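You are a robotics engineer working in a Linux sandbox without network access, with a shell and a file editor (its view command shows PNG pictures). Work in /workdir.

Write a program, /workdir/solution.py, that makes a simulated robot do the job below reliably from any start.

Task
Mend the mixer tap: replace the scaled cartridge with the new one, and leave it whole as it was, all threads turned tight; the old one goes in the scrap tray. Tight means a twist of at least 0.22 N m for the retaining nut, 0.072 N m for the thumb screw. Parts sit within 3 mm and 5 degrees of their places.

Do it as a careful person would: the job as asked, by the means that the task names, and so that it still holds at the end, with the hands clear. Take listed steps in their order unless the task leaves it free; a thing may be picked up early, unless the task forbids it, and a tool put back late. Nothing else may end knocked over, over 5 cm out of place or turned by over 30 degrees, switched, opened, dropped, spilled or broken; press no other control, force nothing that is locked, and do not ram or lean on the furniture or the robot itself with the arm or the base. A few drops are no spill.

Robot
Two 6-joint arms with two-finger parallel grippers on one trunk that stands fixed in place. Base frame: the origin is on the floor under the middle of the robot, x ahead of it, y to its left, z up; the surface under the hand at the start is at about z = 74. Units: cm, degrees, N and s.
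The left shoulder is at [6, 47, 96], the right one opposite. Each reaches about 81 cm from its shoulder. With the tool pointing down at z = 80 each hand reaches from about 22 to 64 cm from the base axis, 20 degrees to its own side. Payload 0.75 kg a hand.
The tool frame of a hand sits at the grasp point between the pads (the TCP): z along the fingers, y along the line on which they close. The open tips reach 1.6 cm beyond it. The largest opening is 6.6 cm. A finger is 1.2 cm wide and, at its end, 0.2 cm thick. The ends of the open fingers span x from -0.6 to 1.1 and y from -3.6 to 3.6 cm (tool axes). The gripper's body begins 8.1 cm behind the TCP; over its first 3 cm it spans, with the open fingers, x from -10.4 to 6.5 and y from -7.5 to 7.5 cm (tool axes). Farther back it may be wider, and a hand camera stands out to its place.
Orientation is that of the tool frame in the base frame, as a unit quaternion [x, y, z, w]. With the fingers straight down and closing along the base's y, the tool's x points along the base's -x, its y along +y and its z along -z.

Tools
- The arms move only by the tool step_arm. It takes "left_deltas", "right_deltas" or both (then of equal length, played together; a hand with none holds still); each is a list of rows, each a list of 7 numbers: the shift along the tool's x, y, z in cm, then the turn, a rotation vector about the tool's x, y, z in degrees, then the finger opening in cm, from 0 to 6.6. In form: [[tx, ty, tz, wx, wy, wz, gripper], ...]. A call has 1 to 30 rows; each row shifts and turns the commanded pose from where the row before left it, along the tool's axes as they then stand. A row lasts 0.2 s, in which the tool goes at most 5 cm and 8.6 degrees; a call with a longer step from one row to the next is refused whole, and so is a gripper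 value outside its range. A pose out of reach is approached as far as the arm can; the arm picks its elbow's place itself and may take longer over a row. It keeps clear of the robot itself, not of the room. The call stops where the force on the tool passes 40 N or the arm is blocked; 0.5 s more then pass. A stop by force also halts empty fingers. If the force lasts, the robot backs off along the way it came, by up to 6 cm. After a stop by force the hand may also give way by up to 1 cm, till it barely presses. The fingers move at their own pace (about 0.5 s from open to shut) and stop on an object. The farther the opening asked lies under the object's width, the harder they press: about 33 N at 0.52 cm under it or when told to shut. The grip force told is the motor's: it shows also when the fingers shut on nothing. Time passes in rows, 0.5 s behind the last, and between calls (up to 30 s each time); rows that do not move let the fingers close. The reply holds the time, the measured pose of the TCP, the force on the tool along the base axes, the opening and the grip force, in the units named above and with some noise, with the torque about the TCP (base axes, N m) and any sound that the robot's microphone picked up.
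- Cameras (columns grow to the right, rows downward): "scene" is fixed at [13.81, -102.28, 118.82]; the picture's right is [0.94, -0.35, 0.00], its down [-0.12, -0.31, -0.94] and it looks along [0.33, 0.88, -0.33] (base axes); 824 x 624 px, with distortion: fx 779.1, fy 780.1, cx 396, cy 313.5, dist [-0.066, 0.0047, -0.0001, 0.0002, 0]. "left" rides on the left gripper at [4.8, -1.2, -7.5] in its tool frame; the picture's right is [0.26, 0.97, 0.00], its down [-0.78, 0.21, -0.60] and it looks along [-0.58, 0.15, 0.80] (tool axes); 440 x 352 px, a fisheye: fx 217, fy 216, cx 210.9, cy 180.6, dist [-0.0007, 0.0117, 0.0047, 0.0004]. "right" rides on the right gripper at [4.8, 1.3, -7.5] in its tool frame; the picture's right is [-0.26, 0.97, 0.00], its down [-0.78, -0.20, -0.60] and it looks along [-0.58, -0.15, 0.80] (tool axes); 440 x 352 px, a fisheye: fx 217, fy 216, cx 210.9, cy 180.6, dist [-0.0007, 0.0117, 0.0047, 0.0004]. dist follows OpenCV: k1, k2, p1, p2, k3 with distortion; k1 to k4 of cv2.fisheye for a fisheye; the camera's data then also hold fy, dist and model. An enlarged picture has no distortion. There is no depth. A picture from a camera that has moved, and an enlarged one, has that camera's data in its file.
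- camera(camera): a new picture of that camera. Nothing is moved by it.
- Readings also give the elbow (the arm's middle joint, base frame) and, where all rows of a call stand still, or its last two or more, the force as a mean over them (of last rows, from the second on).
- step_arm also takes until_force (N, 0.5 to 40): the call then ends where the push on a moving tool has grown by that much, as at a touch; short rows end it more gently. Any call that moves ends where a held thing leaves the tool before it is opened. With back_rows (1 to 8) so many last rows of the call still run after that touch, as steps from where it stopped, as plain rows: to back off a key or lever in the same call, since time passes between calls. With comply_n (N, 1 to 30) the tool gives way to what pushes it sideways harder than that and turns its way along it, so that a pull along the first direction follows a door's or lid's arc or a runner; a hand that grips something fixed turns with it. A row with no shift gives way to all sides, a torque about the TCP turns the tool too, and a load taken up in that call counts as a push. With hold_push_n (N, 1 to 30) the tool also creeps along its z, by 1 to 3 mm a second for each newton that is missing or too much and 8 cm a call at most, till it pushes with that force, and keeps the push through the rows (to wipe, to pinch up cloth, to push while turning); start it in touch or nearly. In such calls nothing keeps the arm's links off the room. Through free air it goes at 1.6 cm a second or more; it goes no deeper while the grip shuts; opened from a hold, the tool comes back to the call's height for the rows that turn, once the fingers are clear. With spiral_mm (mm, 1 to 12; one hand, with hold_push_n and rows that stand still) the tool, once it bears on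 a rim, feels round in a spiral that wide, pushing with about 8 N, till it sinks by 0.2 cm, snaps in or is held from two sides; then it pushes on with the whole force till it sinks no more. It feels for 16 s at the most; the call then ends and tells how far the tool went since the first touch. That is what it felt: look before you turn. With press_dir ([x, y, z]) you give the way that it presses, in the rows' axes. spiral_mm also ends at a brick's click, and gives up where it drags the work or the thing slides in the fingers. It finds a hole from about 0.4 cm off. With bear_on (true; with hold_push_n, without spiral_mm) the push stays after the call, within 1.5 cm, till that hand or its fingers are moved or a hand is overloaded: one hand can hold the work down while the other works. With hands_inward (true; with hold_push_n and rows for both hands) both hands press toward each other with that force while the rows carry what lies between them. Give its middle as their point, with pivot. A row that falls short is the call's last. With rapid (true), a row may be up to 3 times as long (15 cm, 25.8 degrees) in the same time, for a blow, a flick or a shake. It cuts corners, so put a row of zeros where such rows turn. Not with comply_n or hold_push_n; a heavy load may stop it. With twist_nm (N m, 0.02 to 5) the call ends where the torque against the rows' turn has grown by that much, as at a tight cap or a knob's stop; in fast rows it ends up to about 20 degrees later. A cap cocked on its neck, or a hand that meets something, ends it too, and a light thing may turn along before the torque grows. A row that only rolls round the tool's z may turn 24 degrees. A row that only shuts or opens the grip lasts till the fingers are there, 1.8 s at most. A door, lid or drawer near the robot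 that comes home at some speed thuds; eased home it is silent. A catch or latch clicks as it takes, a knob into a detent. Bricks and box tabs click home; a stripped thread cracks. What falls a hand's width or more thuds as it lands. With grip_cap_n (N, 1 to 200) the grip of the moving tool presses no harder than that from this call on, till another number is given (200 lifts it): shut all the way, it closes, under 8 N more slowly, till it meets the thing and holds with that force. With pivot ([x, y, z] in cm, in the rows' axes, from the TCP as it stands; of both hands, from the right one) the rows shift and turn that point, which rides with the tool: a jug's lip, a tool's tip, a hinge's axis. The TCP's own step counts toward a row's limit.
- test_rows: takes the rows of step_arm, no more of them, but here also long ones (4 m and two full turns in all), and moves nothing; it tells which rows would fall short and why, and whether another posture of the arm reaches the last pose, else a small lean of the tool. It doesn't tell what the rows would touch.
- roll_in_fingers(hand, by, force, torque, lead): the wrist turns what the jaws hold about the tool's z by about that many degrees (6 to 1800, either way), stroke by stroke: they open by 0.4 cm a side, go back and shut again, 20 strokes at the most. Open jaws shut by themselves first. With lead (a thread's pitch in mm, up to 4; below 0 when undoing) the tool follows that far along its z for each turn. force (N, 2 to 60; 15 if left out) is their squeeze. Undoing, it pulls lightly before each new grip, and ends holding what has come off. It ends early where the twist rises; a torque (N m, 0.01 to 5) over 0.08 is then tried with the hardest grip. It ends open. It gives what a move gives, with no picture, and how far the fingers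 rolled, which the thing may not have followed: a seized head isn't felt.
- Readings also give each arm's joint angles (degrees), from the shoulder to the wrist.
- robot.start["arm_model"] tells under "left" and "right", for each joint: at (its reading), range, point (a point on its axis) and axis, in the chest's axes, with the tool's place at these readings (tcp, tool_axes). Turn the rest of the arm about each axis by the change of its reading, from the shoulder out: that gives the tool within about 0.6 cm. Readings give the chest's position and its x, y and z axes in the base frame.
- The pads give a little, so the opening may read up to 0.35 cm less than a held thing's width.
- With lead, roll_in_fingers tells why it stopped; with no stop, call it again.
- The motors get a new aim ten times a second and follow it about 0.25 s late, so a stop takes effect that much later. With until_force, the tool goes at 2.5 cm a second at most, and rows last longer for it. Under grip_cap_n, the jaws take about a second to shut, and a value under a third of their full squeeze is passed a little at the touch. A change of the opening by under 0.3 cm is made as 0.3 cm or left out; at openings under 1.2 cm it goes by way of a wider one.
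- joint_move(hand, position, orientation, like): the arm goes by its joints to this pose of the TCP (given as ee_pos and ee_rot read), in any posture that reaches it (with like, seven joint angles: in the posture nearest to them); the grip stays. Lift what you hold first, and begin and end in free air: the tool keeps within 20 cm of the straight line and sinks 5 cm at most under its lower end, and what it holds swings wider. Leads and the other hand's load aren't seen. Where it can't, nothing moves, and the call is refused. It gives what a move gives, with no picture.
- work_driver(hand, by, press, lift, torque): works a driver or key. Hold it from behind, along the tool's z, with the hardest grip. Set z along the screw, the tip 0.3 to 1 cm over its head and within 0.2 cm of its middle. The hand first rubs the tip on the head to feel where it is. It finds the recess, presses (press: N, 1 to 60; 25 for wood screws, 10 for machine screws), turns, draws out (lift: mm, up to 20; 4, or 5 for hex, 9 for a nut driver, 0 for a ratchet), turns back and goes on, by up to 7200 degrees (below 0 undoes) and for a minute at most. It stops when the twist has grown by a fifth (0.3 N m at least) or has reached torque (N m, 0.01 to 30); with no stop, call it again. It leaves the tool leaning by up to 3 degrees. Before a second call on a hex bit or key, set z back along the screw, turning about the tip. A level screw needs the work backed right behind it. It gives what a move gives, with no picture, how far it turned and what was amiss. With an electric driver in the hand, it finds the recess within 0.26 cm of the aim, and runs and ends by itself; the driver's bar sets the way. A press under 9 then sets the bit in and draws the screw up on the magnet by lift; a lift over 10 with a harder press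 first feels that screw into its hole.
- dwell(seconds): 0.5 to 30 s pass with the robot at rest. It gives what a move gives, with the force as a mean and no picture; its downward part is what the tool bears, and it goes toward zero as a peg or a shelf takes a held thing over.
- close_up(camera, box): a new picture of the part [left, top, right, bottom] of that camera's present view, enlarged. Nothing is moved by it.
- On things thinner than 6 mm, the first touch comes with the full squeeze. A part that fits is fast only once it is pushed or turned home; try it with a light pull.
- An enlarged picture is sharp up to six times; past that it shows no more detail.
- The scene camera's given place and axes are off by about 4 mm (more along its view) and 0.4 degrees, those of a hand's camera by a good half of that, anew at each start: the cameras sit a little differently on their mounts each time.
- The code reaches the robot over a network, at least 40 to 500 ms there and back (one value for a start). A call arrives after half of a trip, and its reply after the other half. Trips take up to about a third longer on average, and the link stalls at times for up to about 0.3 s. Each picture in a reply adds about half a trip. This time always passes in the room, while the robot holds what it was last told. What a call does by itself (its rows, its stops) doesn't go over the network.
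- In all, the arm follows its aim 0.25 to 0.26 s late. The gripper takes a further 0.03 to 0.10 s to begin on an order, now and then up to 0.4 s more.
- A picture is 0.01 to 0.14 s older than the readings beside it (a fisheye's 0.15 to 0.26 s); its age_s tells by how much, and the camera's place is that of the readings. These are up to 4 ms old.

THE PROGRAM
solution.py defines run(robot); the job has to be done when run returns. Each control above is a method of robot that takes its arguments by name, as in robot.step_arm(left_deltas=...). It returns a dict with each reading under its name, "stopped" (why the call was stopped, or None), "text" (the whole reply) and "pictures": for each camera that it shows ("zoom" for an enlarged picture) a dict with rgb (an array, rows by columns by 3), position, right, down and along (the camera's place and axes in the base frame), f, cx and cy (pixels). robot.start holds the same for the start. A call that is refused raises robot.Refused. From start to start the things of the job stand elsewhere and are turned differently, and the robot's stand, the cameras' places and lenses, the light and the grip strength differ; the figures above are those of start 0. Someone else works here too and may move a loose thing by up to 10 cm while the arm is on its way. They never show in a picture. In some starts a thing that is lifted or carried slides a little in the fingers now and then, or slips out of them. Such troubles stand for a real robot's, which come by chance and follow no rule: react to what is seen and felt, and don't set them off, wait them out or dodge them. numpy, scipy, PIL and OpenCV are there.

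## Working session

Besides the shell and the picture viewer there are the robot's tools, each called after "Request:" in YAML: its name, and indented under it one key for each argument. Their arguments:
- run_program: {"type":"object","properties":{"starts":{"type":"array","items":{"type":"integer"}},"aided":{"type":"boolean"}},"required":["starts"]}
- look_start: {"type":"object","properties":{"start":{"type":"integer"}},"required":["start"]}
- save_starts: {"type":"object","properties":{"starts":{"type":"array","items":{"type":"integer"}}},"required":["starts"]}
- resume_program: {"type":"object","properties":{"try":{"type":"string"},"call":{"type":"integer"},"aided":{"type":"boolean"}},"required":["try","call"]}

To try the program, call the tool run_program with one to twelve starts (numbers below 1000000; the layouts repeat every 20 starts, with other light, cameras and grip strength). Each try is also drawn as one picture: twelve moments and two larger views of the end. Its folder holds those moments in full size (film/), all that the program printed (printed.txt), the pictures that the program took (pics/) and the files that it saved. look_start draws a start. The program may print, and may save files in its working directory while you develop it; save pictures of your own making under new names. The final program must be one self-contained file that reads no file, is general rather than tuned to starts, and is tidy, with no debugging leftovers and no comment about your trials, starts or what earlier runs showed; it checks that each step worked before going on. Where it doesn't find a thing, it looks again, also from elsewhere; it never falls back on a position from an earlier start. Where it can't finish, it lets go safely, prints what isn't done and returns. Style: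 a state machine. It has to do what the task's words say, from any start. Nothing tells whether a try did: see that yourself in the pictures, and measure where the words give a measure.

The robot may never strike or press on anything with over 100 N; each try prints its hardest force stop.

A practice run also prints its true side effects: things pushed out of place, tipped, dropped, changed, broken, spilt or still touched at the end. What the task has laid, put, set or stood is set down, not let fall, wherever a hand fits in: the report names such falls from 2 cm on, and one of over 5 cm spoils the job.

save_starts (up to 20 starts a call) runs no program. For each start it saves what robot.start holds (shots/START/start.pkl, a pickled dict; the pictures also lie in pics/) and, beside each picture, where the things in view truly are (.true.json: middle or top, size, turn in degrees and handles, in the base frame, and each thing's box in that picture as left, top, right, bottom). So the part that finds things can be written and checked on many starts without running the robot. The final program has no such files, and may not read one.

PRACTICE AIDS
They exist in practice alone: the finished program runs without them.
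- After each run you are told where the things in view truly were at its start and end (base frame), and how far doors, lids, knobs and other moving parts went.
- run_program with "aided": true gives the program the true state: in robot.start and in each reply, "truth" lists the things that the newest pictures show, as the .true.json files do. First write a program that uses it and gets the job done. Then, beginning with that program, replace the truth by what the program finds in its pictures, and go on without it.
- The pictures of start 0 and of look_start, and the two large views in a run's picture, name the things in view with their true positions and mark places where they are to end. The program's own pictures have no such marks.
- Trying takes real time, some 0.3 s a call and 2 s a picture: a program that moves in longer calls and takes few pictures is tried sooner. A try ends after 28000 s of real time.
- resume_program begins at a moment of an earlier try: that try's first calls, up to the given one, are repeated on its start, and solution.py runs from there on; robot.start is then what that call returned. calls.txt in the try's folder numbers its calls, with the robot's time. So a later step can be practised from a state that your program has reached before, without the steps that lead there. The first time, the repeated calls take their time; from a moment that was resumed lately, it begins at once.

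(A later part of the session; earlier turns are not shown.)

```bash
cd /workdir; ls -d runs/*; cut -c1-210 runs/016_start0/log.txt | head -90
```

```text
runs/002_start0
runs/003_start0
runs/004_start0
runs/005_start0
runs/006_start0
runs/007_start0
runs/008_start0
runs/009_start0
runs/010_start0
runs/011_start0
runs/012_start0
runs/013_start0
runs/014_start0
runs/015_start0
runs/016_start0
runs/016_start4
[0 0s] == STATE survey ['old', 'nut', 'dome', 'lever', 'screw', 'cover']
[0 0s]    fit tray OK n 132 share 0.99 sur 1.6 [ 0.61  0.06  1.01 -2.26 -3.5   3.87]
[1 4s] find_tap
[1 4s]    fit plate OK n 183 share 0.85 0.85 sur 1.0 [ 0.37  0.45 -0.74 -1.14  1.75 -0.13]
[1 4s]    fit plate FAIL n 204 share 0.39 0.39 sur 0.9 [-0.28  0.13 -0.51 -1.83  1.7   0.35]
[1 4s]    fit plate FAIL n 108 share 0.49 0.37 sur 2.8 [-0.08 -0.76  0.26 -7.72 -4.15 -3.01]
[3 10s]    fit plate OK n 204 share 0.89 0.89 sur 0.8 [ 0.41  0.22 -0.02  0.08  1.18  0.2 ]
[3 10s]    fit plate FAIL n 204 share 0.38 0.38 sur 1.4 [-0.42 -0.78 -0.06  0.18  0.47  0.22]
[3 10s]    fit plate FAIL n 204 share 0.36 0.39 sur 0.7 [-0.39  0.03 -0.07 -0.24  0.34  0.21]
[3 10s]    fit tap OK n 182 share 0.88 0.88 sur 0.6 [ 0.03  0.01 -0.04  0.08  0.94  0.02]
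[3 10s]    fit lever OK n 119 share 0.37 sur 2.3 [-0.07  0.14 -0.33 -0.54 -0.34  0.01]
[3 10s]    fit tap OK n 184 share 0.53 0.67 sur 3.8 [ 0.95  0.16  2.02  0.28 -0.29  0.06]
[3 10s]    fit lever FAIL n 119 share 0.23 sur 2.6 [-0.29  0.11  0.35 -0.35 -0.92 -0.04]
[3 10s]    fit tap OK n 182 share 0.99 sur 0.6 [-0.03 -0.01 -0.04  0.   -0.92  0.02]
[3 10s]    fit lever OK n 119 share 0.83 sur 2.7 [ 0.04 -0.12 -0.41  0.58  0.24  0.12]
[3 10s]    fit tap OK n 187 share 0.68 0.68 sur 4.7 [-0.04  1.22 -2.24 -0.62 -0.59 -0.06]
[3 10s]    fit lever FAIL n 120 share 0.24 sur 1.2 [-0.19 -0.11  0.06  0.38 -0.65 -0.38]
[3 10s] calibrate
[5 23s]    fit tap OK n 156 share 0.98 sur 1.8 [ 0.04  0.13  0.25  0.02 -0.01 -0.04]
[5 23s]    fit cover OK n 62 share 0.89 sur 1.9 [ 0.06  0.1  -0.06 -0.17  0.22 -0.01]
[5 23s]    fit right OK n 56 share 1.00 sur 2.0 [ 0.2   0.09 -0.01  0.11 -0.   -0.17]
[5 23s]    fit lever OK n 119 share 0.71 sur 1.3 [-0.08  0.03 -0.02 -0.04 -0.13 -0.01]
[6 23s]    fit cover OK n 51 share 0.88 sur 1.8 [ 0.05 -0.01 -0.    0.16  0.19 -0.  ]
[6 23s]    fit lever OK n 119 share 0.66 sur 0.8 [ 0.    0.   -0.03 -0.12  0.03  0.09]
[6 23s]    truth cover [40.1, -12.6, 92.2] [91.5, 92.9] yaw -146.0 tilt 0 | belief [ 41.07 -12.56  91.49] yaw -145 tilt 0.1
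[8 29s]    fit tap OK n 151 share 0.99 sur 1.8 [ 0.11  0.01  0.18  0.04 -0.35 -0.09]
[8 29s]    fit cover OK n 70 share 0.96 sur 1.3 [ 0.   -0.05 -0.01  0.12 -0.16 -0.  ]
[8 29s]    fit right OK n 56 share 0.93 sur 0.6 [ 0.01  0.01 -0.    0.01  0.05 -0.02]
[8 29s]    fit lever OK n 119 share 0.67 sur 2.2 [-0.04 -0.03  0.17  0.17 -0.19 -0.08]
[9 29s]    fit cover OK n 69 share 0.96 sur 1.5 [ 0.01  0.02 -0.05  0.13 -0.46  0.  ]
[9 29s]    fit lever OK n 119 share 0.65 sur 2.4 [ 0.04  0.01  0.01  0.09  0.42 -0.13]
[9 29s]    truth cover [40.1, -12.6, 92.2] [91.5, 92.9] yaw -146.0 tilt 0 | belief [ 40.91 -12.56  91.47] yaw -146 tilt 0.1
[12 42s]    fit tap OK n 164 share 0.99 sur 1.1 [-0.03  0.03  0.14 -0.06 -0.01 -0.01]
[12 42s]    fit cover OK n 51 share 0.90 sur 1.1 [-0.03  0.01 -0.04 -0.1  -0.07 -0.  ]
[12 42s]    fit right OK n 56 share 1.00 sur 0.4 [ 0.    0.    0.    0.01  0.07 -0.03]
[12 42s]    fit lever OK n 119 share 0.72 sur 1.5 [ 0.01 -0.03  0.01  0.03  0.11  0.13]
[13 42s]    fit cover OK n 51 share 0.92 sur 1.1 [-0.01  0.02  0.03 -0.29 -0.1  -0.  ]
[13 42s]    fit lever OK n 119 share 0.65 sur 3.0 [ 0.01  0.01  0.09 -0.52  0.21  0.28]
[13 42s]    truth cover [40.1, -12.6, 92.2] [91.5, 92.9] yaw -146.0 tilt 0 | belief [ 40.94 -12.55  91.46] yaw -146 tilt 0.1
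[15 48s]    fit tap OK n 150 share 0.99 sur 1.7 [ 0.01  0.04  0.2  -0.12 -0.12 -0.03]
[15 48s]    fit cover OK n 51 share 0.96 sur 1.2 [-0.01  0.03 -0.03 -0.09  0.07 -0.  ]
[15 48s]    fit right OK n 56 share 0.98 sur 0.4 [-0.    0.    0.01 -0.01  0.1  -0.03]
[15 48s]    fit lever OK n 119 share 0.75 sur 1.3 [ 0.   -0.03 -0.02  0.2   0.03 -0.01]
[16 48s]    fit cover OK n 51 share 0.90 sur 1.1 [ 0.    0.02  0.03 -0.15  0.24 -0.  ]
[16 48s]    fit lever OK n 119 share 0.74 sur 1.6 [ 0.01 -0.03 -0.01  0.09 -0.11 -0.01]
[16 48s]    truth cover [40.1, -12.6, 92.2] [91.5, 92.9] yaw -146.0 tilt 0 | belief [ 40.92 -12.6   91.45] yaw -146 tilt 0.1
[16 48s] == STATE survey_trays ['old', 'nut', 'dome', 'lever', 'screw', 'cover']
[16 48s] hunt left scrap 22 102.0
[18 52s]    fit scrap OK n 73 share 1.00 sur 0.8 [-0.1   0.24  1.02  0.16 -1.64 -0.14]
[18 52s]    fit scrap FAIL n 76 share 0.42 0.43 sur 0.8 [-0.07 -0.51  0.71  1.18 -1.54  0.06]
[18 52s]    fit scrap FAIL n 73 share 0.48 1.00 sur 6.5 [-4.96 -0.63  1.1  -0.42 -1.02  9.87]
[19 59s] hunt right tray 20 98
[21 63s]    fit tray OK n 142 share 0.96 sur 1.2 [-0.04 -0.01 -0.63  0.04  0.18  5.17]
[21 63s]    fit tray OK n 111 share 0.68 0.68 sur 1.9 [ 0.28  0.55 -0.51  0.55  3.44 -4.91]
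[21 63s]    fit tray FAIL n 154 share 0.40 0.40 sur 1.5 [-0.03 -0.13 -0.25 -0.49  4.13 -2.27]
[22 63s]    fit new OK n 238 share 0.70 0.70 sur 2.6 [-0.78  1.26  0.08 -0.11  0.24 -0.98]
[22 63s]    fit new OK n 239 share 0.87 0.86 sur 0.7 [-0.07 -0.08  0.06  0.23  0.07 -0.57]
[22 63s]    fit new OK n 238 share 0.70 0.69 sur 4.4 [-0.02  2.57  0.1  -0.12  0.27 -1.01]
[22 63s]    fit holder FAIL n 0 share 0.00 0.00 sur 0.9 [0.45 0.26 0.02 0.1  0.03 0.  ]
[22 63s]    fit holder FAIL n 38 share 0.42 0.42 sur 0.9 [ 0.09 -0.55 -0.    0.01  0.01 -0.  ]
[22 63s]    fit holder FAIL n 0 share 0.00 0.00 sur 0.0 [-0.18  0.58 -0.01  0.01 -0.11 -2.21]
[22 63s] hunt right holder 22 90
[24 81s]    fit holder FAIL n 40 share 0.45 0.41 sur 0.7 [-0.06 -0.42  0.   -0.   -0.   -0.  ]
[24 81s]    fit holder FAIL n 0 share 0.00 0.00 sur 0.0 [ 0.31 -0.5   0.04 -0.05 -0.17  0.24]
[24 81s]    fit holder FAIL n 0 share 0.00 0.00 sur 0.0 [0.53 0.04 0.02 0.03 0.1  1.82]
[26 88s]    fit holder FAIL n 0 share 0.00 0.00 sur 0.0 [ 0.53  0.78  0.08  0.07 -0.01  0.74]
[26 88s]    fit holder OK n 72 share 0.68 0.68 sur 0.2 [ 0.01  0.12 -0.01  0.01 -0.    0.  ]
[26 88s]    fit holder FAIL n 0 share 0.00 0.00 sur 0.0 [ 0.27 -0.48  0.01 -0.01 -0.12 -0.34]
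[26 88s] == STATE take_off ['old', 'nut', 'dome', 'lever', 'screw', 'cover']
[26 88s] approach right cover -56.57
[28 97s]    fit tap OK n 155 share 0.99 sur 1.8 [ 0.02 -0.05  0.22 -0.14  0.02 -0.03]
[28 97s]    fit cover OK n 51 share 0.94 sur 1.2 [ 0.02 -0.02 -0.03  0.21  0.02  0.  ]
[28 97s]    fit lever OK n 120 share 0.62 sur 3.0 [ 0.05  0.02  0.06 -0.17  0.36  0.1 ]
[29 97s]    fit cover OK n 51 share 0.88 sur 1.2 [-0.01 -0.02  0.02  0.22 -0.27 -0.  ]
[29 97s]    truth cover [40.1, -12.6, 92.2] [91.5, 92.9] yaw -146.0 tilt 0 | belief [ 40.97 -12.61  91.44] yaw -147 tilt 0.1
[31 102s]   settle 1.6 0.07 -> [ 0.03 -0.04  0.04  0.03  0.11  0.19]
[32 103s]   close_on right cover -> p[ 40.94 -12.66  93.28] F[-4.5 -4.6 -1. ] Tz 0.0 q6 104.5 w 2.21 33.5  heard: pop
[36 108s]   creep 0.5 15 -> True p[ 40.95 -12.64  93.89] F[ 5.4  4.1 -2. ] Tz -0.01 q6 104.5 w 2.21 32.7  
[38 110s]    fit cover OK n 47 share 0.79 0.81 sur 3.3 [-0.01  0.14 -0.02  1.39  0.15 -0.23]
[38 110s]    truth cover [40.1, -12.7, 94.8] [94.1, 95.6] yaw -146.0 tilt 1 | belief [ 41.   -12.64  94.08] yaw -147 tilt 1.2
[38 110s]   lift right cover 1.9 -> [-0.09  0.01  1.83] [ 0.02 -0.   -1.  ]
[38 110s] == STATE put_aside ['old', 'nut', 'dome', 'lever', 'screw']
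[38 110s] set_down right cover
[40 117s]    fit cover OK n 47 share 0.75 0.81 sur 0.5 [ 0.01  0.05 -0.05  1.36 -0.38 -0.06]
[40 117s]    truth cover [42.7, -40.2, 77.6] [76.8, 78.4] yaw -180.0 tilt 3 | belief [ 43.72 -40.15  76.75] yaw 180 tilt 0.8
[41 119s]   settle 1.83 0.25 -> [-0.07 -0.06 -0.07 -0.08  0.07  0.11]
[46 125s]   creep -1.8 3 -> False p[ 43.23 -40.85  76.17] F[-6.6 -0.3  5.1] Tz -0.04 q6 100.1 w 2.21 32.2  
[49 128s]    fit cover OK n 69 share 0.74 0.73 sur 2.1 [ 0.    0.   -0.18 -0.18 -0.03 -0.01]
[49 128s]    truth cover [42.2, -40.9, 75.1] [74.4, 75.8] yaw -180.0 tilt 0 | belief [ 43.19 -40.94  74.39] yaw 180 tilt 0.0
[49 128s] == STATE take_off ['old', 'nut', 'dome', 'lever', 'screw']
```

```bash
cd /workdir; for s in 0 4; do echo "#### $s"; sed -n '/STATE fetch \[\]/,$p' runs/016_start$s/log.txt | cut -c1-190 | grep -v '^ \|^Trace' | head -62; done
```

```text
#### 0
[302 566s] == STATE fetch []
[302 566s] approach right new 2.32
[304 571s]    fit new OK n 236 share 0.83 0.83 sur 1.0 [ 0.05  0.   -0.02  0.17  0.08  0.82]
[304 571s]    truth new [55.6, -55.7, 77.7] [74.4, 81.0] yaw -87.0 tilt 0 | belief [ 56.92 -55.61  74.4 ] yaw -87 tilt 0.0
[306 576s]   settle 1.6 0.07 -> [-0.04 -0.03 -0.01 -0.38  0.33 -0.07]
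[307 577s]   close_on right new -> p[ 56.95 -55.65  81.07] F[-0.2  0.3  4.4] Tz -0.03 q6 -8.5 w 0.91 32.9  
[309 579s]    fit new OK n 176 share 0.83 0.83 sur 0.7 [-0.01  0.   -0.02  0.22  0.06  0.91]
[309 579s]    truth new [55.1, -55.8, 78.4] [75.0, 81.7] yaw -87.0 tilt 1 | belief [ 56.42 -55.68  75.02] yaw -86 tilt 0.9
[309 579s]   lift right new 1.5 -> [-0.02 -0.02  6.69] [ 0.01  0.01 -1.  ]
[309 579s] == STATE fit []
[309 579s] mount right new tap 10.4 -55.78 0.0
[311 586s]    fit tap OK n 136 share 0.99 sur 1.7 [ 0.02 -0.01  0.16 -0.29 -0.03  0.06]
[311 586s]    fit neck OK n 116 share 0.85 sur 1.7 [-0.   -0.01  0.14 -0.   -0.05  0.  ]
[312 586s]    fit neck OK n 116 share 0.76 sur 2.2 [-0.01 -0.    0.17  0.1  -0.03 -0.  ]
[314 589s]    fit new OK n 163 share 0.22 0.74 sur 3.5 [ 0.02 -0.02 -1.07 -0.5  -0.35 -0.62]
[314 589s]    truth new [40.6, -13.0, 90.7] [87.4, 94.0] yaw -148.0 tilt 0 | belief [ 41.52 -12.9   87.35] yaw -147 tilt 0.4
[321 600s]   settle 6.69 0.04 -> [ 0.06 -0.01 -0.01  0.2   0.12 -0.23]
[328 608s]   creep -1.06 5 6.69 -> True p[ 41.06 -12.42  94.24] F[-5.1 -5.6 -1.8] Tz 0.01 q6 104.5 w 0.89 33.1  
[335 617s]   creep -1.3 5 -> False p[ 41.14 -12.32  92.13] F[-7.8 -7.5  1.8] Tz -0.04 q6 104.4 w 0.89 33.3  
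[338 620s]    fit new OK n 181 share 0.86 sur 1.7 [ 0.   -0.01 -0.12 -0.31  0.11  0.16]
[338 620s]    truth new [40.1, -12.6, 87.7] [84.4, 91.0] yaw -146.0 tilt 0 | belief [ 40.94 -12.45  84.4 ] yaw -146 tilt 0.1
[338 620s] == STATE fetch ['new']
[338 620s] approach right nut -90
[340 625s]    fit nut OK n 97 share 0.86 0.87 sur 2.9 [-0.03  0.01  0.21  0.04  0.06 -0.01]
[340 625s]    truth nut [48.4, -39.0, 75.2] [74.4, 75.9] yaw 87.0 tilt 0 | belief [ 49.56 -38.8   74.43] yaw -85 tilt 0.0
[343 631s]   settle 1.6 0.07 -> [-0.03  0.07  0.1  -0.11 -0.08 -0.23]
[344 632s]   close_on right nut -> p[ 49.66 -38.82  76.28] F[ 2.3 -0.1 -1. ] Tz 0.03 q6 105.0 w 4.58 33.3  
[346 634s]    fit nut OK n 97 share 0.86 0.87 sur 1.0 [-0.01  0.02  0.03  0.05 -0.15 -0.03]
[346 634s]    truth nut [48.5, -39.0, 76.6] [75.8, 77.4] yaw 87.0 tilt 0 | belief [ 49.72 -38.76  75.86] yaw -85 tilt 0.2
[346 634s]   lift right nut 1.5 -> [0.02 0.01 1.84] [ 0.  0. -1.]
[346 634s] == STATE fit ['new']
[346 634s] mount right nut tap 12.5 144.66 0.6
[349 647s]    fit tap OK n 141 share 1.00 sur 1.1 [-0.02  0.    0.11  0.02 -0.01 -0.  ]
[349 647s]    fit new OK n 181 share 0.86 sur 0.8 [ 0.    0.01 -0.04 -0.17 -0.05  0.03]
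[349 647s]    fit neck OK n 92 share 0.87 sur 2.1 [ 0.    0.03  0.12 -0.17 -0.1  -0.  ]
[350 647s]    fit new OK n 183 share 0.89 sur 1.2 [ 0.   -0.01 -0.09  0.08 -0.07 -0.03]
[350 647s]    fit neck OK n 90 share 0.94 sur 1.8 [ 0.01  0.01  0.11 -0.11 -0.06  0.  ]
[350 647s]    truth new [40.1, -12.6, 87.7] [84.4, 91.0] yaw -146.0 tilt 0 | belief [ 40.97 -12.46  84.38] yaw -146 tilt 0.1
[352 650s]    fit nut OK n 93 share 0.69 0.83 sur 0.7 [-0.03  0.01 -0.02  0.34  3.3  -0.  ]
[352 650s]    truth nut [38.0, -10.7, 89.9] [89.0, 90.8] yaw -36.0 tilt 3 | belief [ 38.99 -10.54  89.11] yaw 151 tilt 2.4
[361 664s]   settle 1.84 0.04 -> [-0.48 -0.09 -0.16  0.21  0.14 -0.36]
[370 675s]   creep -2.15 5 1.84 -> False p[ 40.58 -11.78  90.01] F[-16.2   7.7   5.6] Tz -0.14 q6 -97.8 w 4.56 31.6  
[378 688s]   settle 1.84 0.04 -> [ 0.32 -0.05 -0.29  0.58  0.56  0.11]
[380 690s]   creep -1.56 5 1.84 -> False p[ 41.46 -12.81  90.47] F[  5.5 -12.1  10. ] Tz -0.03 q6 -98.2 w 0.0 26.4  
[380 690s] EXC Traceback (most recent call last):
<run_path>.Setback: the nut left the fingers

#### 4
[279 592s] == STATE fetch []
[279 592s] approach right new -4.1
[281 596s]    fit new OK n 239 share 0.80 0.78 sur 2.4 [ 0.11  0.13 -0.09  0.15  0.32  0.47]
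[281 596s]    truth new [45.1, -57.7, 77.7] [74.4, 81.0] yaw -95.0 tilt 0 | belief [ 44.58 -57.07  74.39] yaw -93 tilt 0.0
[283 602s]   settle 1.6 0.07 -> [-0.07 -0.03 -0.04  0.16  0.24  0.01]
[284 603s]   close_on right new -> p[ 44.66 -57.11  81.13] F[-2.2  0.1  1.6] Tz -0.03 q6 -10.0 w 0.91 32.5  
[286 605s]    fit new OK n 193 share 0.81 0.83 sur 1.1 [ 0.02  0.   -0.06  0.25 -0.21  0.22]
[286 605s]    truth new [44.8, -57.6, 79.0] [75.7, 82.3] yaw -94.0 tilt 1 | belief [ 44.32 -57.02  75.7 ] yaw -93 tilt 0.4
[286 605s]   lift right new 1.5 -> [ 0.08 -0.02  6.76] [ 0.  0. -1.]
[286 605s] == STATE fit []
[286 605s] mount right new tap 10.4 -40.97 0.0
[288 612s]    fit tap OK n 131 share 1.00 sur 1.7 [ 0.01 -0.03  0.15 -0.34  0.03  0.02]
[288 612s]    fit neck OK n 115 share 0.87 sur 1.7 [ 0.   -0.01  0.13 -0.13 -0.01  0.  ]
[289 612s]    fit neck OK n 115 share 0.77 sur 2.7 [-0.01  0.01  0.21 -0.16 -0.02 -0.  ]
[291 616s]    fit new OK n 188 share 0.71 0.73 sur 0.6 [ 0.   -0.   -0.03 -0.02 -0.06 -0.03]
[291 616s]    truth new [39.7, -14.1, 91.5] [88.2, 94.8] yaw -132.0 tilt 0 | belief [ 38.6  -13.6   88.15] yaw -131 tilt 0.3
[299 628s]   settle 6.76 0.04 -> [ 0.03 -0.02 -0.06 -0.46  0.2  -0.03]
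[310 643s]   creep -1.75 5 6.76 -> True p[ 38.51 -13.47  93.39] F[-7.7 -7.7  1.9] Tz 0.01 q6 88.2 w 0.91 32.5  
[317 653s]   creep -1.03 5 -> False p[ 38.56 -13.44  91.16] F[-10.2  -9.3   7.4] Tz 0.01 q6 88.0 w 0.94 33.2  
[320 657s]    fit new OK n 181 share 0.88 sur 1.7 [-0.01 -0.02 -0.09 -0.27  0.21  0.06]
[320 657s]    truth new [39.4, -14.0, 87.7] [84.4, 91.0] yaw -132.0 tilt 0 | belief [ 38.27 -13.52  84.4 ] yaw -131 tilt 0.1
[320 657s] == STATE fetch ['new']
[320 657s] approach right nut -90
[322 662s]    fit nut OK n 97 share 0.82 0.82 sur 2.2 [-0.04  0.04  0.15  0.05  0.17 -0.01]
[322 662s]    truth nut [39.9, -40.1, 75.2] [74.4, 75.9] yaw 96.0 tilt 0 | belief [ 39.23 -39.55  74.43] yaw -70 tilt 0.0
[327 671s]   settle 1.6 0.07 -> [ 0.01 -0.06  0.04 -0.3  -0.   -0.56]
[328 673s]   close_on right nut -> p[ 39.16 -39.51  76.26] F[ 0.5 -0.4  5.3] Tz -0.03 q6 105.1 w 4.62 32.9  
[330 675s]    fit nut OK n 97 share 0.79 0.80 sur 1.1 [-0.02  0.03  0.03 -0.01  0.03  0.04]
[330 675s]    truth nut [39.8, -39.9, 76.7] [75.9, 77.5] yaw 96.0 tilt 1 | belief [ 39.08 -39.35  75.97] yaw -70 tilt 0.6
[330 675s]   lift right nut 1.5 -> [-0.01  0.01  1.82] [-0.  0. -1.]
[330 675s] == STATE fit ['new']
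[330 675s] mount right nut tap 12.5 146.01 0.6
[333 688s]    fit tap OK n 119 share 1.00 sur 1.3 [-0.01  0.02  0.14  0.03  0.01 -0.01]
[333 688s]    fit new OK n 171 share 0.87 sur 0.9 [ 0.01 -0.01 -0.05 -0.1   0.03 -0.01]
[333 688s]    fit neck OK n 87 share 0.76 sur 2.5 [ 0.02  0.04  0.13 -0.11 -0.11  0.  ]
[334 688s]    fit new OK n 170 share 0.88 sur 1.4 [ 0.01 -0.02 -0.07 -0.08 -0.01 -0.01]
[334 688s]    fit neck OK n 87 share 0.84 sur 2.1 [ 0.03  0.01  0.11  0.08 -0.05  0.  ]
[334 688s]    truth new [39.4, -14.0, 87.7] [84.4, 91.0] yaw -132.0 tilt 0 | belief [ 38.3  -13.5   84.38] yaw -131 tilt 0.1
[336 692s]    fit nut OK n 94 share 0.24 0.81 sur 2.2 [-0.07  0.05 -0.03  4.33  9.39  0.02]
[336 692s]    truth nut [37.1, -12.3, 89.7] [88.4, 90.9] yaw -30.0 tilt 10 | belief [ 36.21 -12.03  88.87] yaw 168 tilt 9.4
[345 707s]   settle 1.82 0.04 -> [ 0.3   0.15 -0.03  0.01  0.17  0.68]
[348 711s]   creep -1.27 5 1.82 -> False p[ 38.69 -13.84  90.14] F[-13.4   4.9   4.9] Tz -0.11 q6 -105.8 w 4.55 31.0  
[353 718s]   settle 1.82 0.04 -> [ 0.01 -0.    0.05 -0.43  0.73 -0.76]
[359 726s]   creep -1.4 5 1.82 -> False p[ 38.31 -13.02  89.86] F[-15.2   2.4  -0.5] Tz -0.13 q6 -106.2 w 4.55 30.4  
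[367 736s]   settle 1.82 0.04 -> [ 0.02  0.09  0.11 -0.29 -0.25 -0.29]
[373 744s]   creep -1.05 5 1.82 -> False p[ 40.36 -15.2   88.86] F[ 3.8 -5.5  7.8] Tz -0.06 q6 -106.8 w 0.0 24.7  
[375 747s]   creep -0.41 5 -> False p[ 40.38 -15.17  88.87] F[-2.  -8.6  5.7] Tz -0.04 q6 -106.8 w 0.0 24.3  
[375 747s] EXC Traceback (most recent call last):
<run_path>.Setback: the nut left the fingers
```

View /workdir/runs/016_start0/film.png

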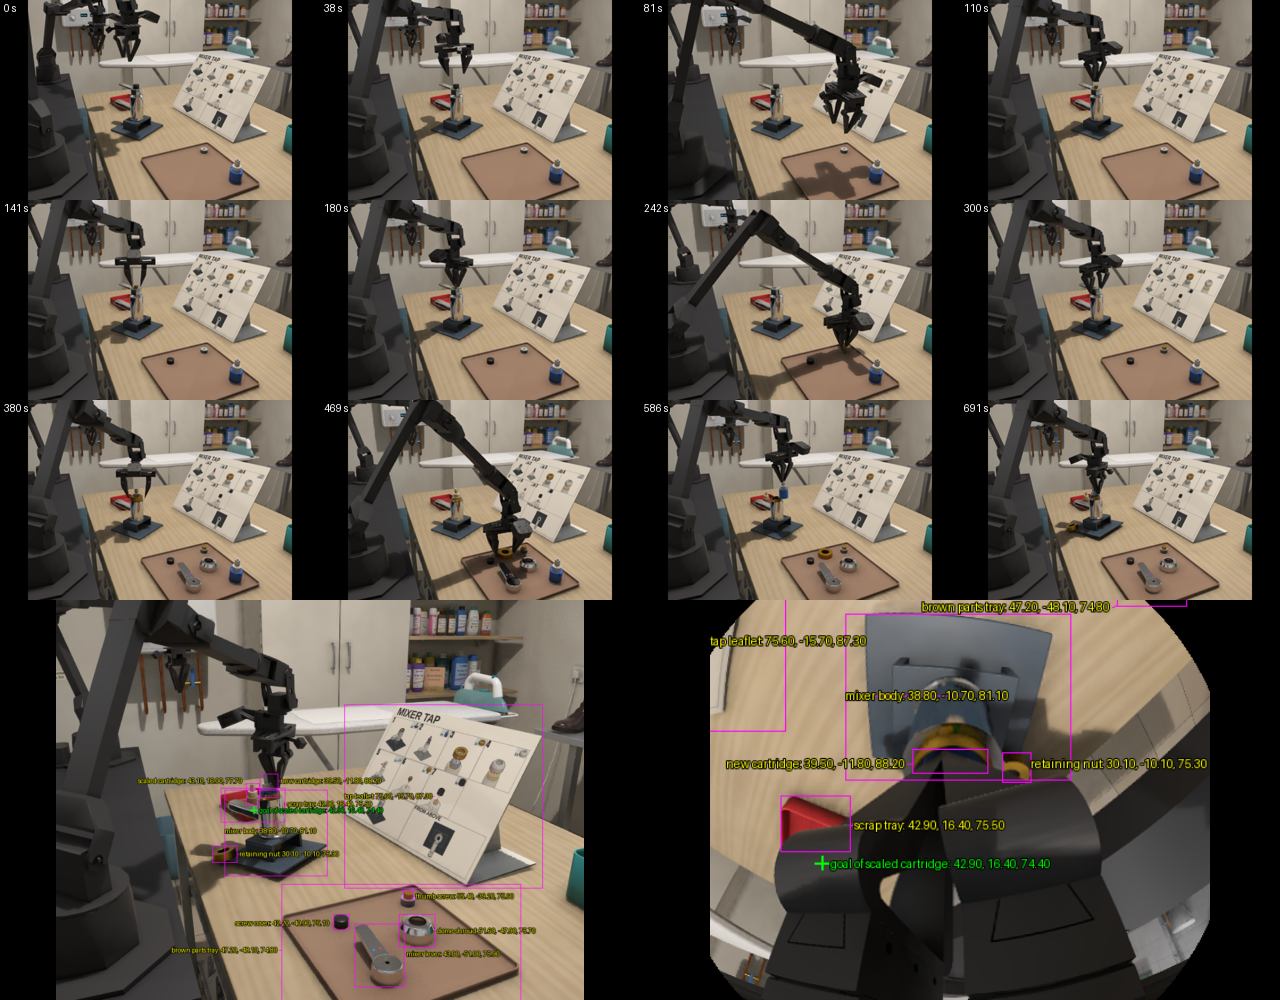

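```bash
cd /workdir/dev; wc -l src/* tail.py build.py off.py; cat src/00_head.py src/10_geometry.py src/20_belief.py
```

```text
   12 src/00_head.py
   96 src/10_geometry.py
  110 src/20_belief.py
  176 src/30_shapes.py
  187 src/40_vision.py
  175 src/50_arm.py
   96 src/60_sight.py
  466 src/70_job.py
   69 tail.py
    9 build.py
   46 off.py
 1442 total
"""Mends the mixer tap: strips it, swaps the cartridge, and builds it up again.

Units are cm, degrees, N and s. A frame is a 4 x 4 matrix; a twist is a small shift and a small turn, six numbers.
"""
import copy
from typing import NamedTuple

import cv2
import numpy as np
from scipy.spatial import ConvexHull
from scipy.spatial.transform import Rotation


# ---------------------------------------------------------------- frames

def frame(rotation=np.eye(3), origin=(0, 0, 0)):
    result = np.eye(4)
    result[:3, :3] = rotation
    result[:3, 3] = origin
    return result


def shift(x=0.0, y=0.0, z=0.0):
    return frame(origin=(x, y, z))


def turn(x=0.0, y=0.0, z=0.0):
    return frame(cv2.Rodrigues(np.radians(np.array([x, y, z], float)))[0])


def invert(pose):
    return frame(pose[:3, :3].T, -pose[:3, :3].T @ pose[:3, 3])


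def apply(pose, points):
    return np.asarray(points) @ pose[:3, :3].T + pose[:3, 3]


def from_twist(twist):
    return shift(*twist[:3]) @ turn(*twist[3:])


def to_twist(pose):
    return np.r_[pose[:3, 3], Rotation.from_matrix(pose[:3, :3]).as_rotvec(degrees=True)]


def carry(pose):
    """The matrix that restates a twist of a frame as the twist of another frame fixed in it at `pose`."""
    x, y, z = np.radians(pose[:3, 3])
    back = pose[:3, :3].T
    return np.block([[back, back @ np.array([[0, z, -y], [-z, 0, x], [y, -x, 0]])], [np.zeros((3, 3)), back]])


def heading(pose):
    return np.degrees(np.arctan2(pose[1, 0], pose[0, 0]))


def wrap(angle, period=360.0):
    return (angle + period / 2) % period - period / 2


def norm(vector):
    return float(np.linalg.norm(vector))


DOWN = turn(y=180)


class Chain:
    """Kinematics of one arm, from the model that the robot gives of itself."""
    JOINTS = [0, 1, 3, 4, 5, 6]

    def __init__(self, start, side):
        model = start["arm_model"][side]
        chest = np.array(start["chest position"])
        self.home = np.array(model["at"])[self.JOINTS]
        self.limits = np.array(model["range"])[self.JOINTS]
        self.points = np.array(model["point"])[self.JOINTS] + chest
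        axes = np.array(model["axis"])[self.JOINTS]
        self.axes = axes / np.linalg.norm(axes, axis=1, keepdims=True)
        self.tool = frame(Rotation.from_matrix(np.array(model["tool_axes"]).T).as_matrix(), model["tcp"] + chest)
        self.shoulder = self.points[1]
        self.wrist = apply(invert(self.tool), self.points[4])
        self.reach = norm(self.points[2] - self.points[1]) + norm(self.points[4] - self.points[2]) - 0.3

    def forward(self, joints):
        """The tool's pose, and its twist per degree of each joint."""
        pose, axes, points = np.eye(4), [], []
        for axis, point, angle in zip(self.axes, self.points, joints - self.home):
            axes.append(pose[:3, :3] @ axis)
            points.append(apply(pose, point))
            step = turn(*(axis * angle))
            step[:3, 3] = point - step[:3, :3] @ point
            pose = pose @ step
        pose = pose @ self.tool
        sweep = np.radians(np.cross(axes, pose[:3, 3] - np.array(points)))
        return pose, np.vstack([(sweep @ pose[:3, :3]).T, (np.array(axes) @ pose[:3, :3]).T])

    def inverse(self, pose, joints):
        joints = np.array(joints, float)
        for _ in range(40):
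            at, jacobian = self.forward(joints)
            step = np.linalg.solve(jacobian.T @ jacobian + 1e-6 * np.eye(6), jacobian.T @ to_twist(invert(at) @ pose))
            joints += step / max(1.0, np.abs(step).max() / 15)
            if np.abs(step).max() < 1e-3:
                break
        return joints


# ---------------------------------------------------------------- what is known of every pose

class Belief:
    """A Kalman filter over a tree of frames: the arms with their errors, the cameras and the things of the job.

    An arm is the branch "base" (its stand), "joints" (the reading, bent by unknown joint offsets), the tool
    itself (a little slack that changes with posture) and "eye" (the camera on its mount).
    """
    SLACK = np.array([0.03, 0.03, 0.03, 0.08, 0.08, 0.08])

    def __init__(self):
        self.covariance = np.zeros((0, 0))
        self.block, self.parent, self.local = {}, {}, {}
        self.chains, self.offsets, self.readings = {}, {}, {}

    def put(self, name, parent, pose, sigma):
        """Enters a frame, forgetting what was known of it."""
        if name not in self.block:
            size = len(self.covariance)
            self.block[name] = slice(size, size + 6)
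            self.covariance = np.pad(self.covariance, (0, 6))
        self.covariance[self.block[name]] = 0
        self.covariance[:, self.block[name]] = 0
        self.parent[name], self.local[name] = parent, pose
        self.loosen(name, sigma)

    def loosen(self, name, doubt):
        """Adds to a frame's uncertainty: six sigmas, or a covariance."""
        self.covariance[self.block[name], self.block[name]] += np.diag(np.square(doubt)) if np.ndim(doubt) == 1 else doubt

    def add_arm(self, side, chain, mount):
        self.chains[side], self.offsets[side + " joints"] = chain, np.zeros(6)
        self.put(side + " base", None, shift(*chain.shoulder), [0.6, 0.6, 0.3, 0.25, 0.25, 0.1])
        self.put(side + " joints", side + " base", None, [0.8, 1.0, 1.2, 2.0, 3.0, 3.0])
        self.put(side, side + " joints", np.eye(4), self.SLACK)
        self.put(side + " eye", side, mount, [0.15, 0.15, 0.2, 0.25, 0.25, 0.25])

    def read(self, side, pose, joints):
        """Takes a new reading of an arm; what was known of its slack fades as the posture changes."""
        if side in self.readings:
            travel = norm((joints - self.readings[side][1]) * [1, 1, 1, 0.5, 0.5, 0.2])
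            keep = np.exp(-travel / 25)
            self.local[side] = from_twist(keep * to_twist(self.local[side]))
            self.covariance[self.block[side]] *= keep
            self.covariance[:, self.block[side]] *= keep
            self.loosen(side, self.SLACK * np.sqrt(1 - keep ** 2))
        self.readings[side] = pose, joints

    def world(self, name):
        """A frame's pose in the base frame, and how its twist depends on the filter's errors."""
        if name is None:
            return np.eye(4), np.zeros((6, len(self.covariance)))
        local, own = self.local[name], np.eye(6)
        if name in self.offsets:
            side = name.split()[0]
            chain, (reading, joints) = self.chains[side], self.readings[side]
            bent, own = chain.forward(joints + self.offsets[name])
            local = shift(*-chain.shoulder) @ bent @ invert(chain.forward(joints)[0]) @ reading
        pose, jacobian = self.world(self.parent[name])
        jacobian = carry(local) @ jacobian
        jacobian[:, self.block[name]] += own
        return pose @ local, jacobian

    def relative(self, name, seen_from):
        (pose, jacobian), (origin, origin_jacobian) = self.world(name), self.world(seen_from)
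        pose = invert(origin) @ pose
        return pose, jacobian - carry(pose) @ origin_jacobian

    def pose(self, name, seen_from=None):
        return self.relative(name, seen_from)[0]

    def spread(self, name, seen_from=None):
        jacobian = self.relative(name, seen_from)[1]
        return jacobian @ self.covariance @ jacobian.T

    def attach(self, name, parent, sigma):
        """Makes a thing ride with another frame from now on, where it is now."""
        pose, jacobian = self.relative(name, parent)
        change = np.eye(len(self.covariance))
        change[self.block[name]] = jacobian
        self.covariance = change @ self.covariance @ change.T
        self.parent[name], self.local[name] = parent, pose
        self.loosen(name, sigma)

    def update(self, name, seen_from, information, pull):
        """Takes in a measurement of a relative pose, given as the cost e'He/2 - g'e of its twist e."""
        jacobian = self.relative(name, seen_from)[1]
        cross = self.covariance @ jacobian.T
        gain = cross @ np.linalg.inv(np.eye(6) + information @ jacobian @ cross)
        self.covariance -= gain @ information @ cross.T
        self.covariance = (self.covariance + self.covariance.T) / 2
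        correction = gain @ pull
        for other, block in self.block.items():
            if other in self.offsets:
                self.offsets[other] += correction[block]
            else:
                self.local[other] = self.local[other] @ from_twist(correction[block])

    def snapshot(self):
        return copy.deepcopy(vars(self))

    def restore(self, snapshot):
        vars(self).update(copy.deepcopy(snapshot))

    def know(self, name, seen_from, pose, sigma):
        """Takes in that a frame stands at `pose`; an infinite sigma leaves that part free."""
        information = np.diag(1 / np.square(sigma))
        self.update(name, seen_from, information, information @ to_twist(invert(self.pose(name, seen_from)) @ pose))
```

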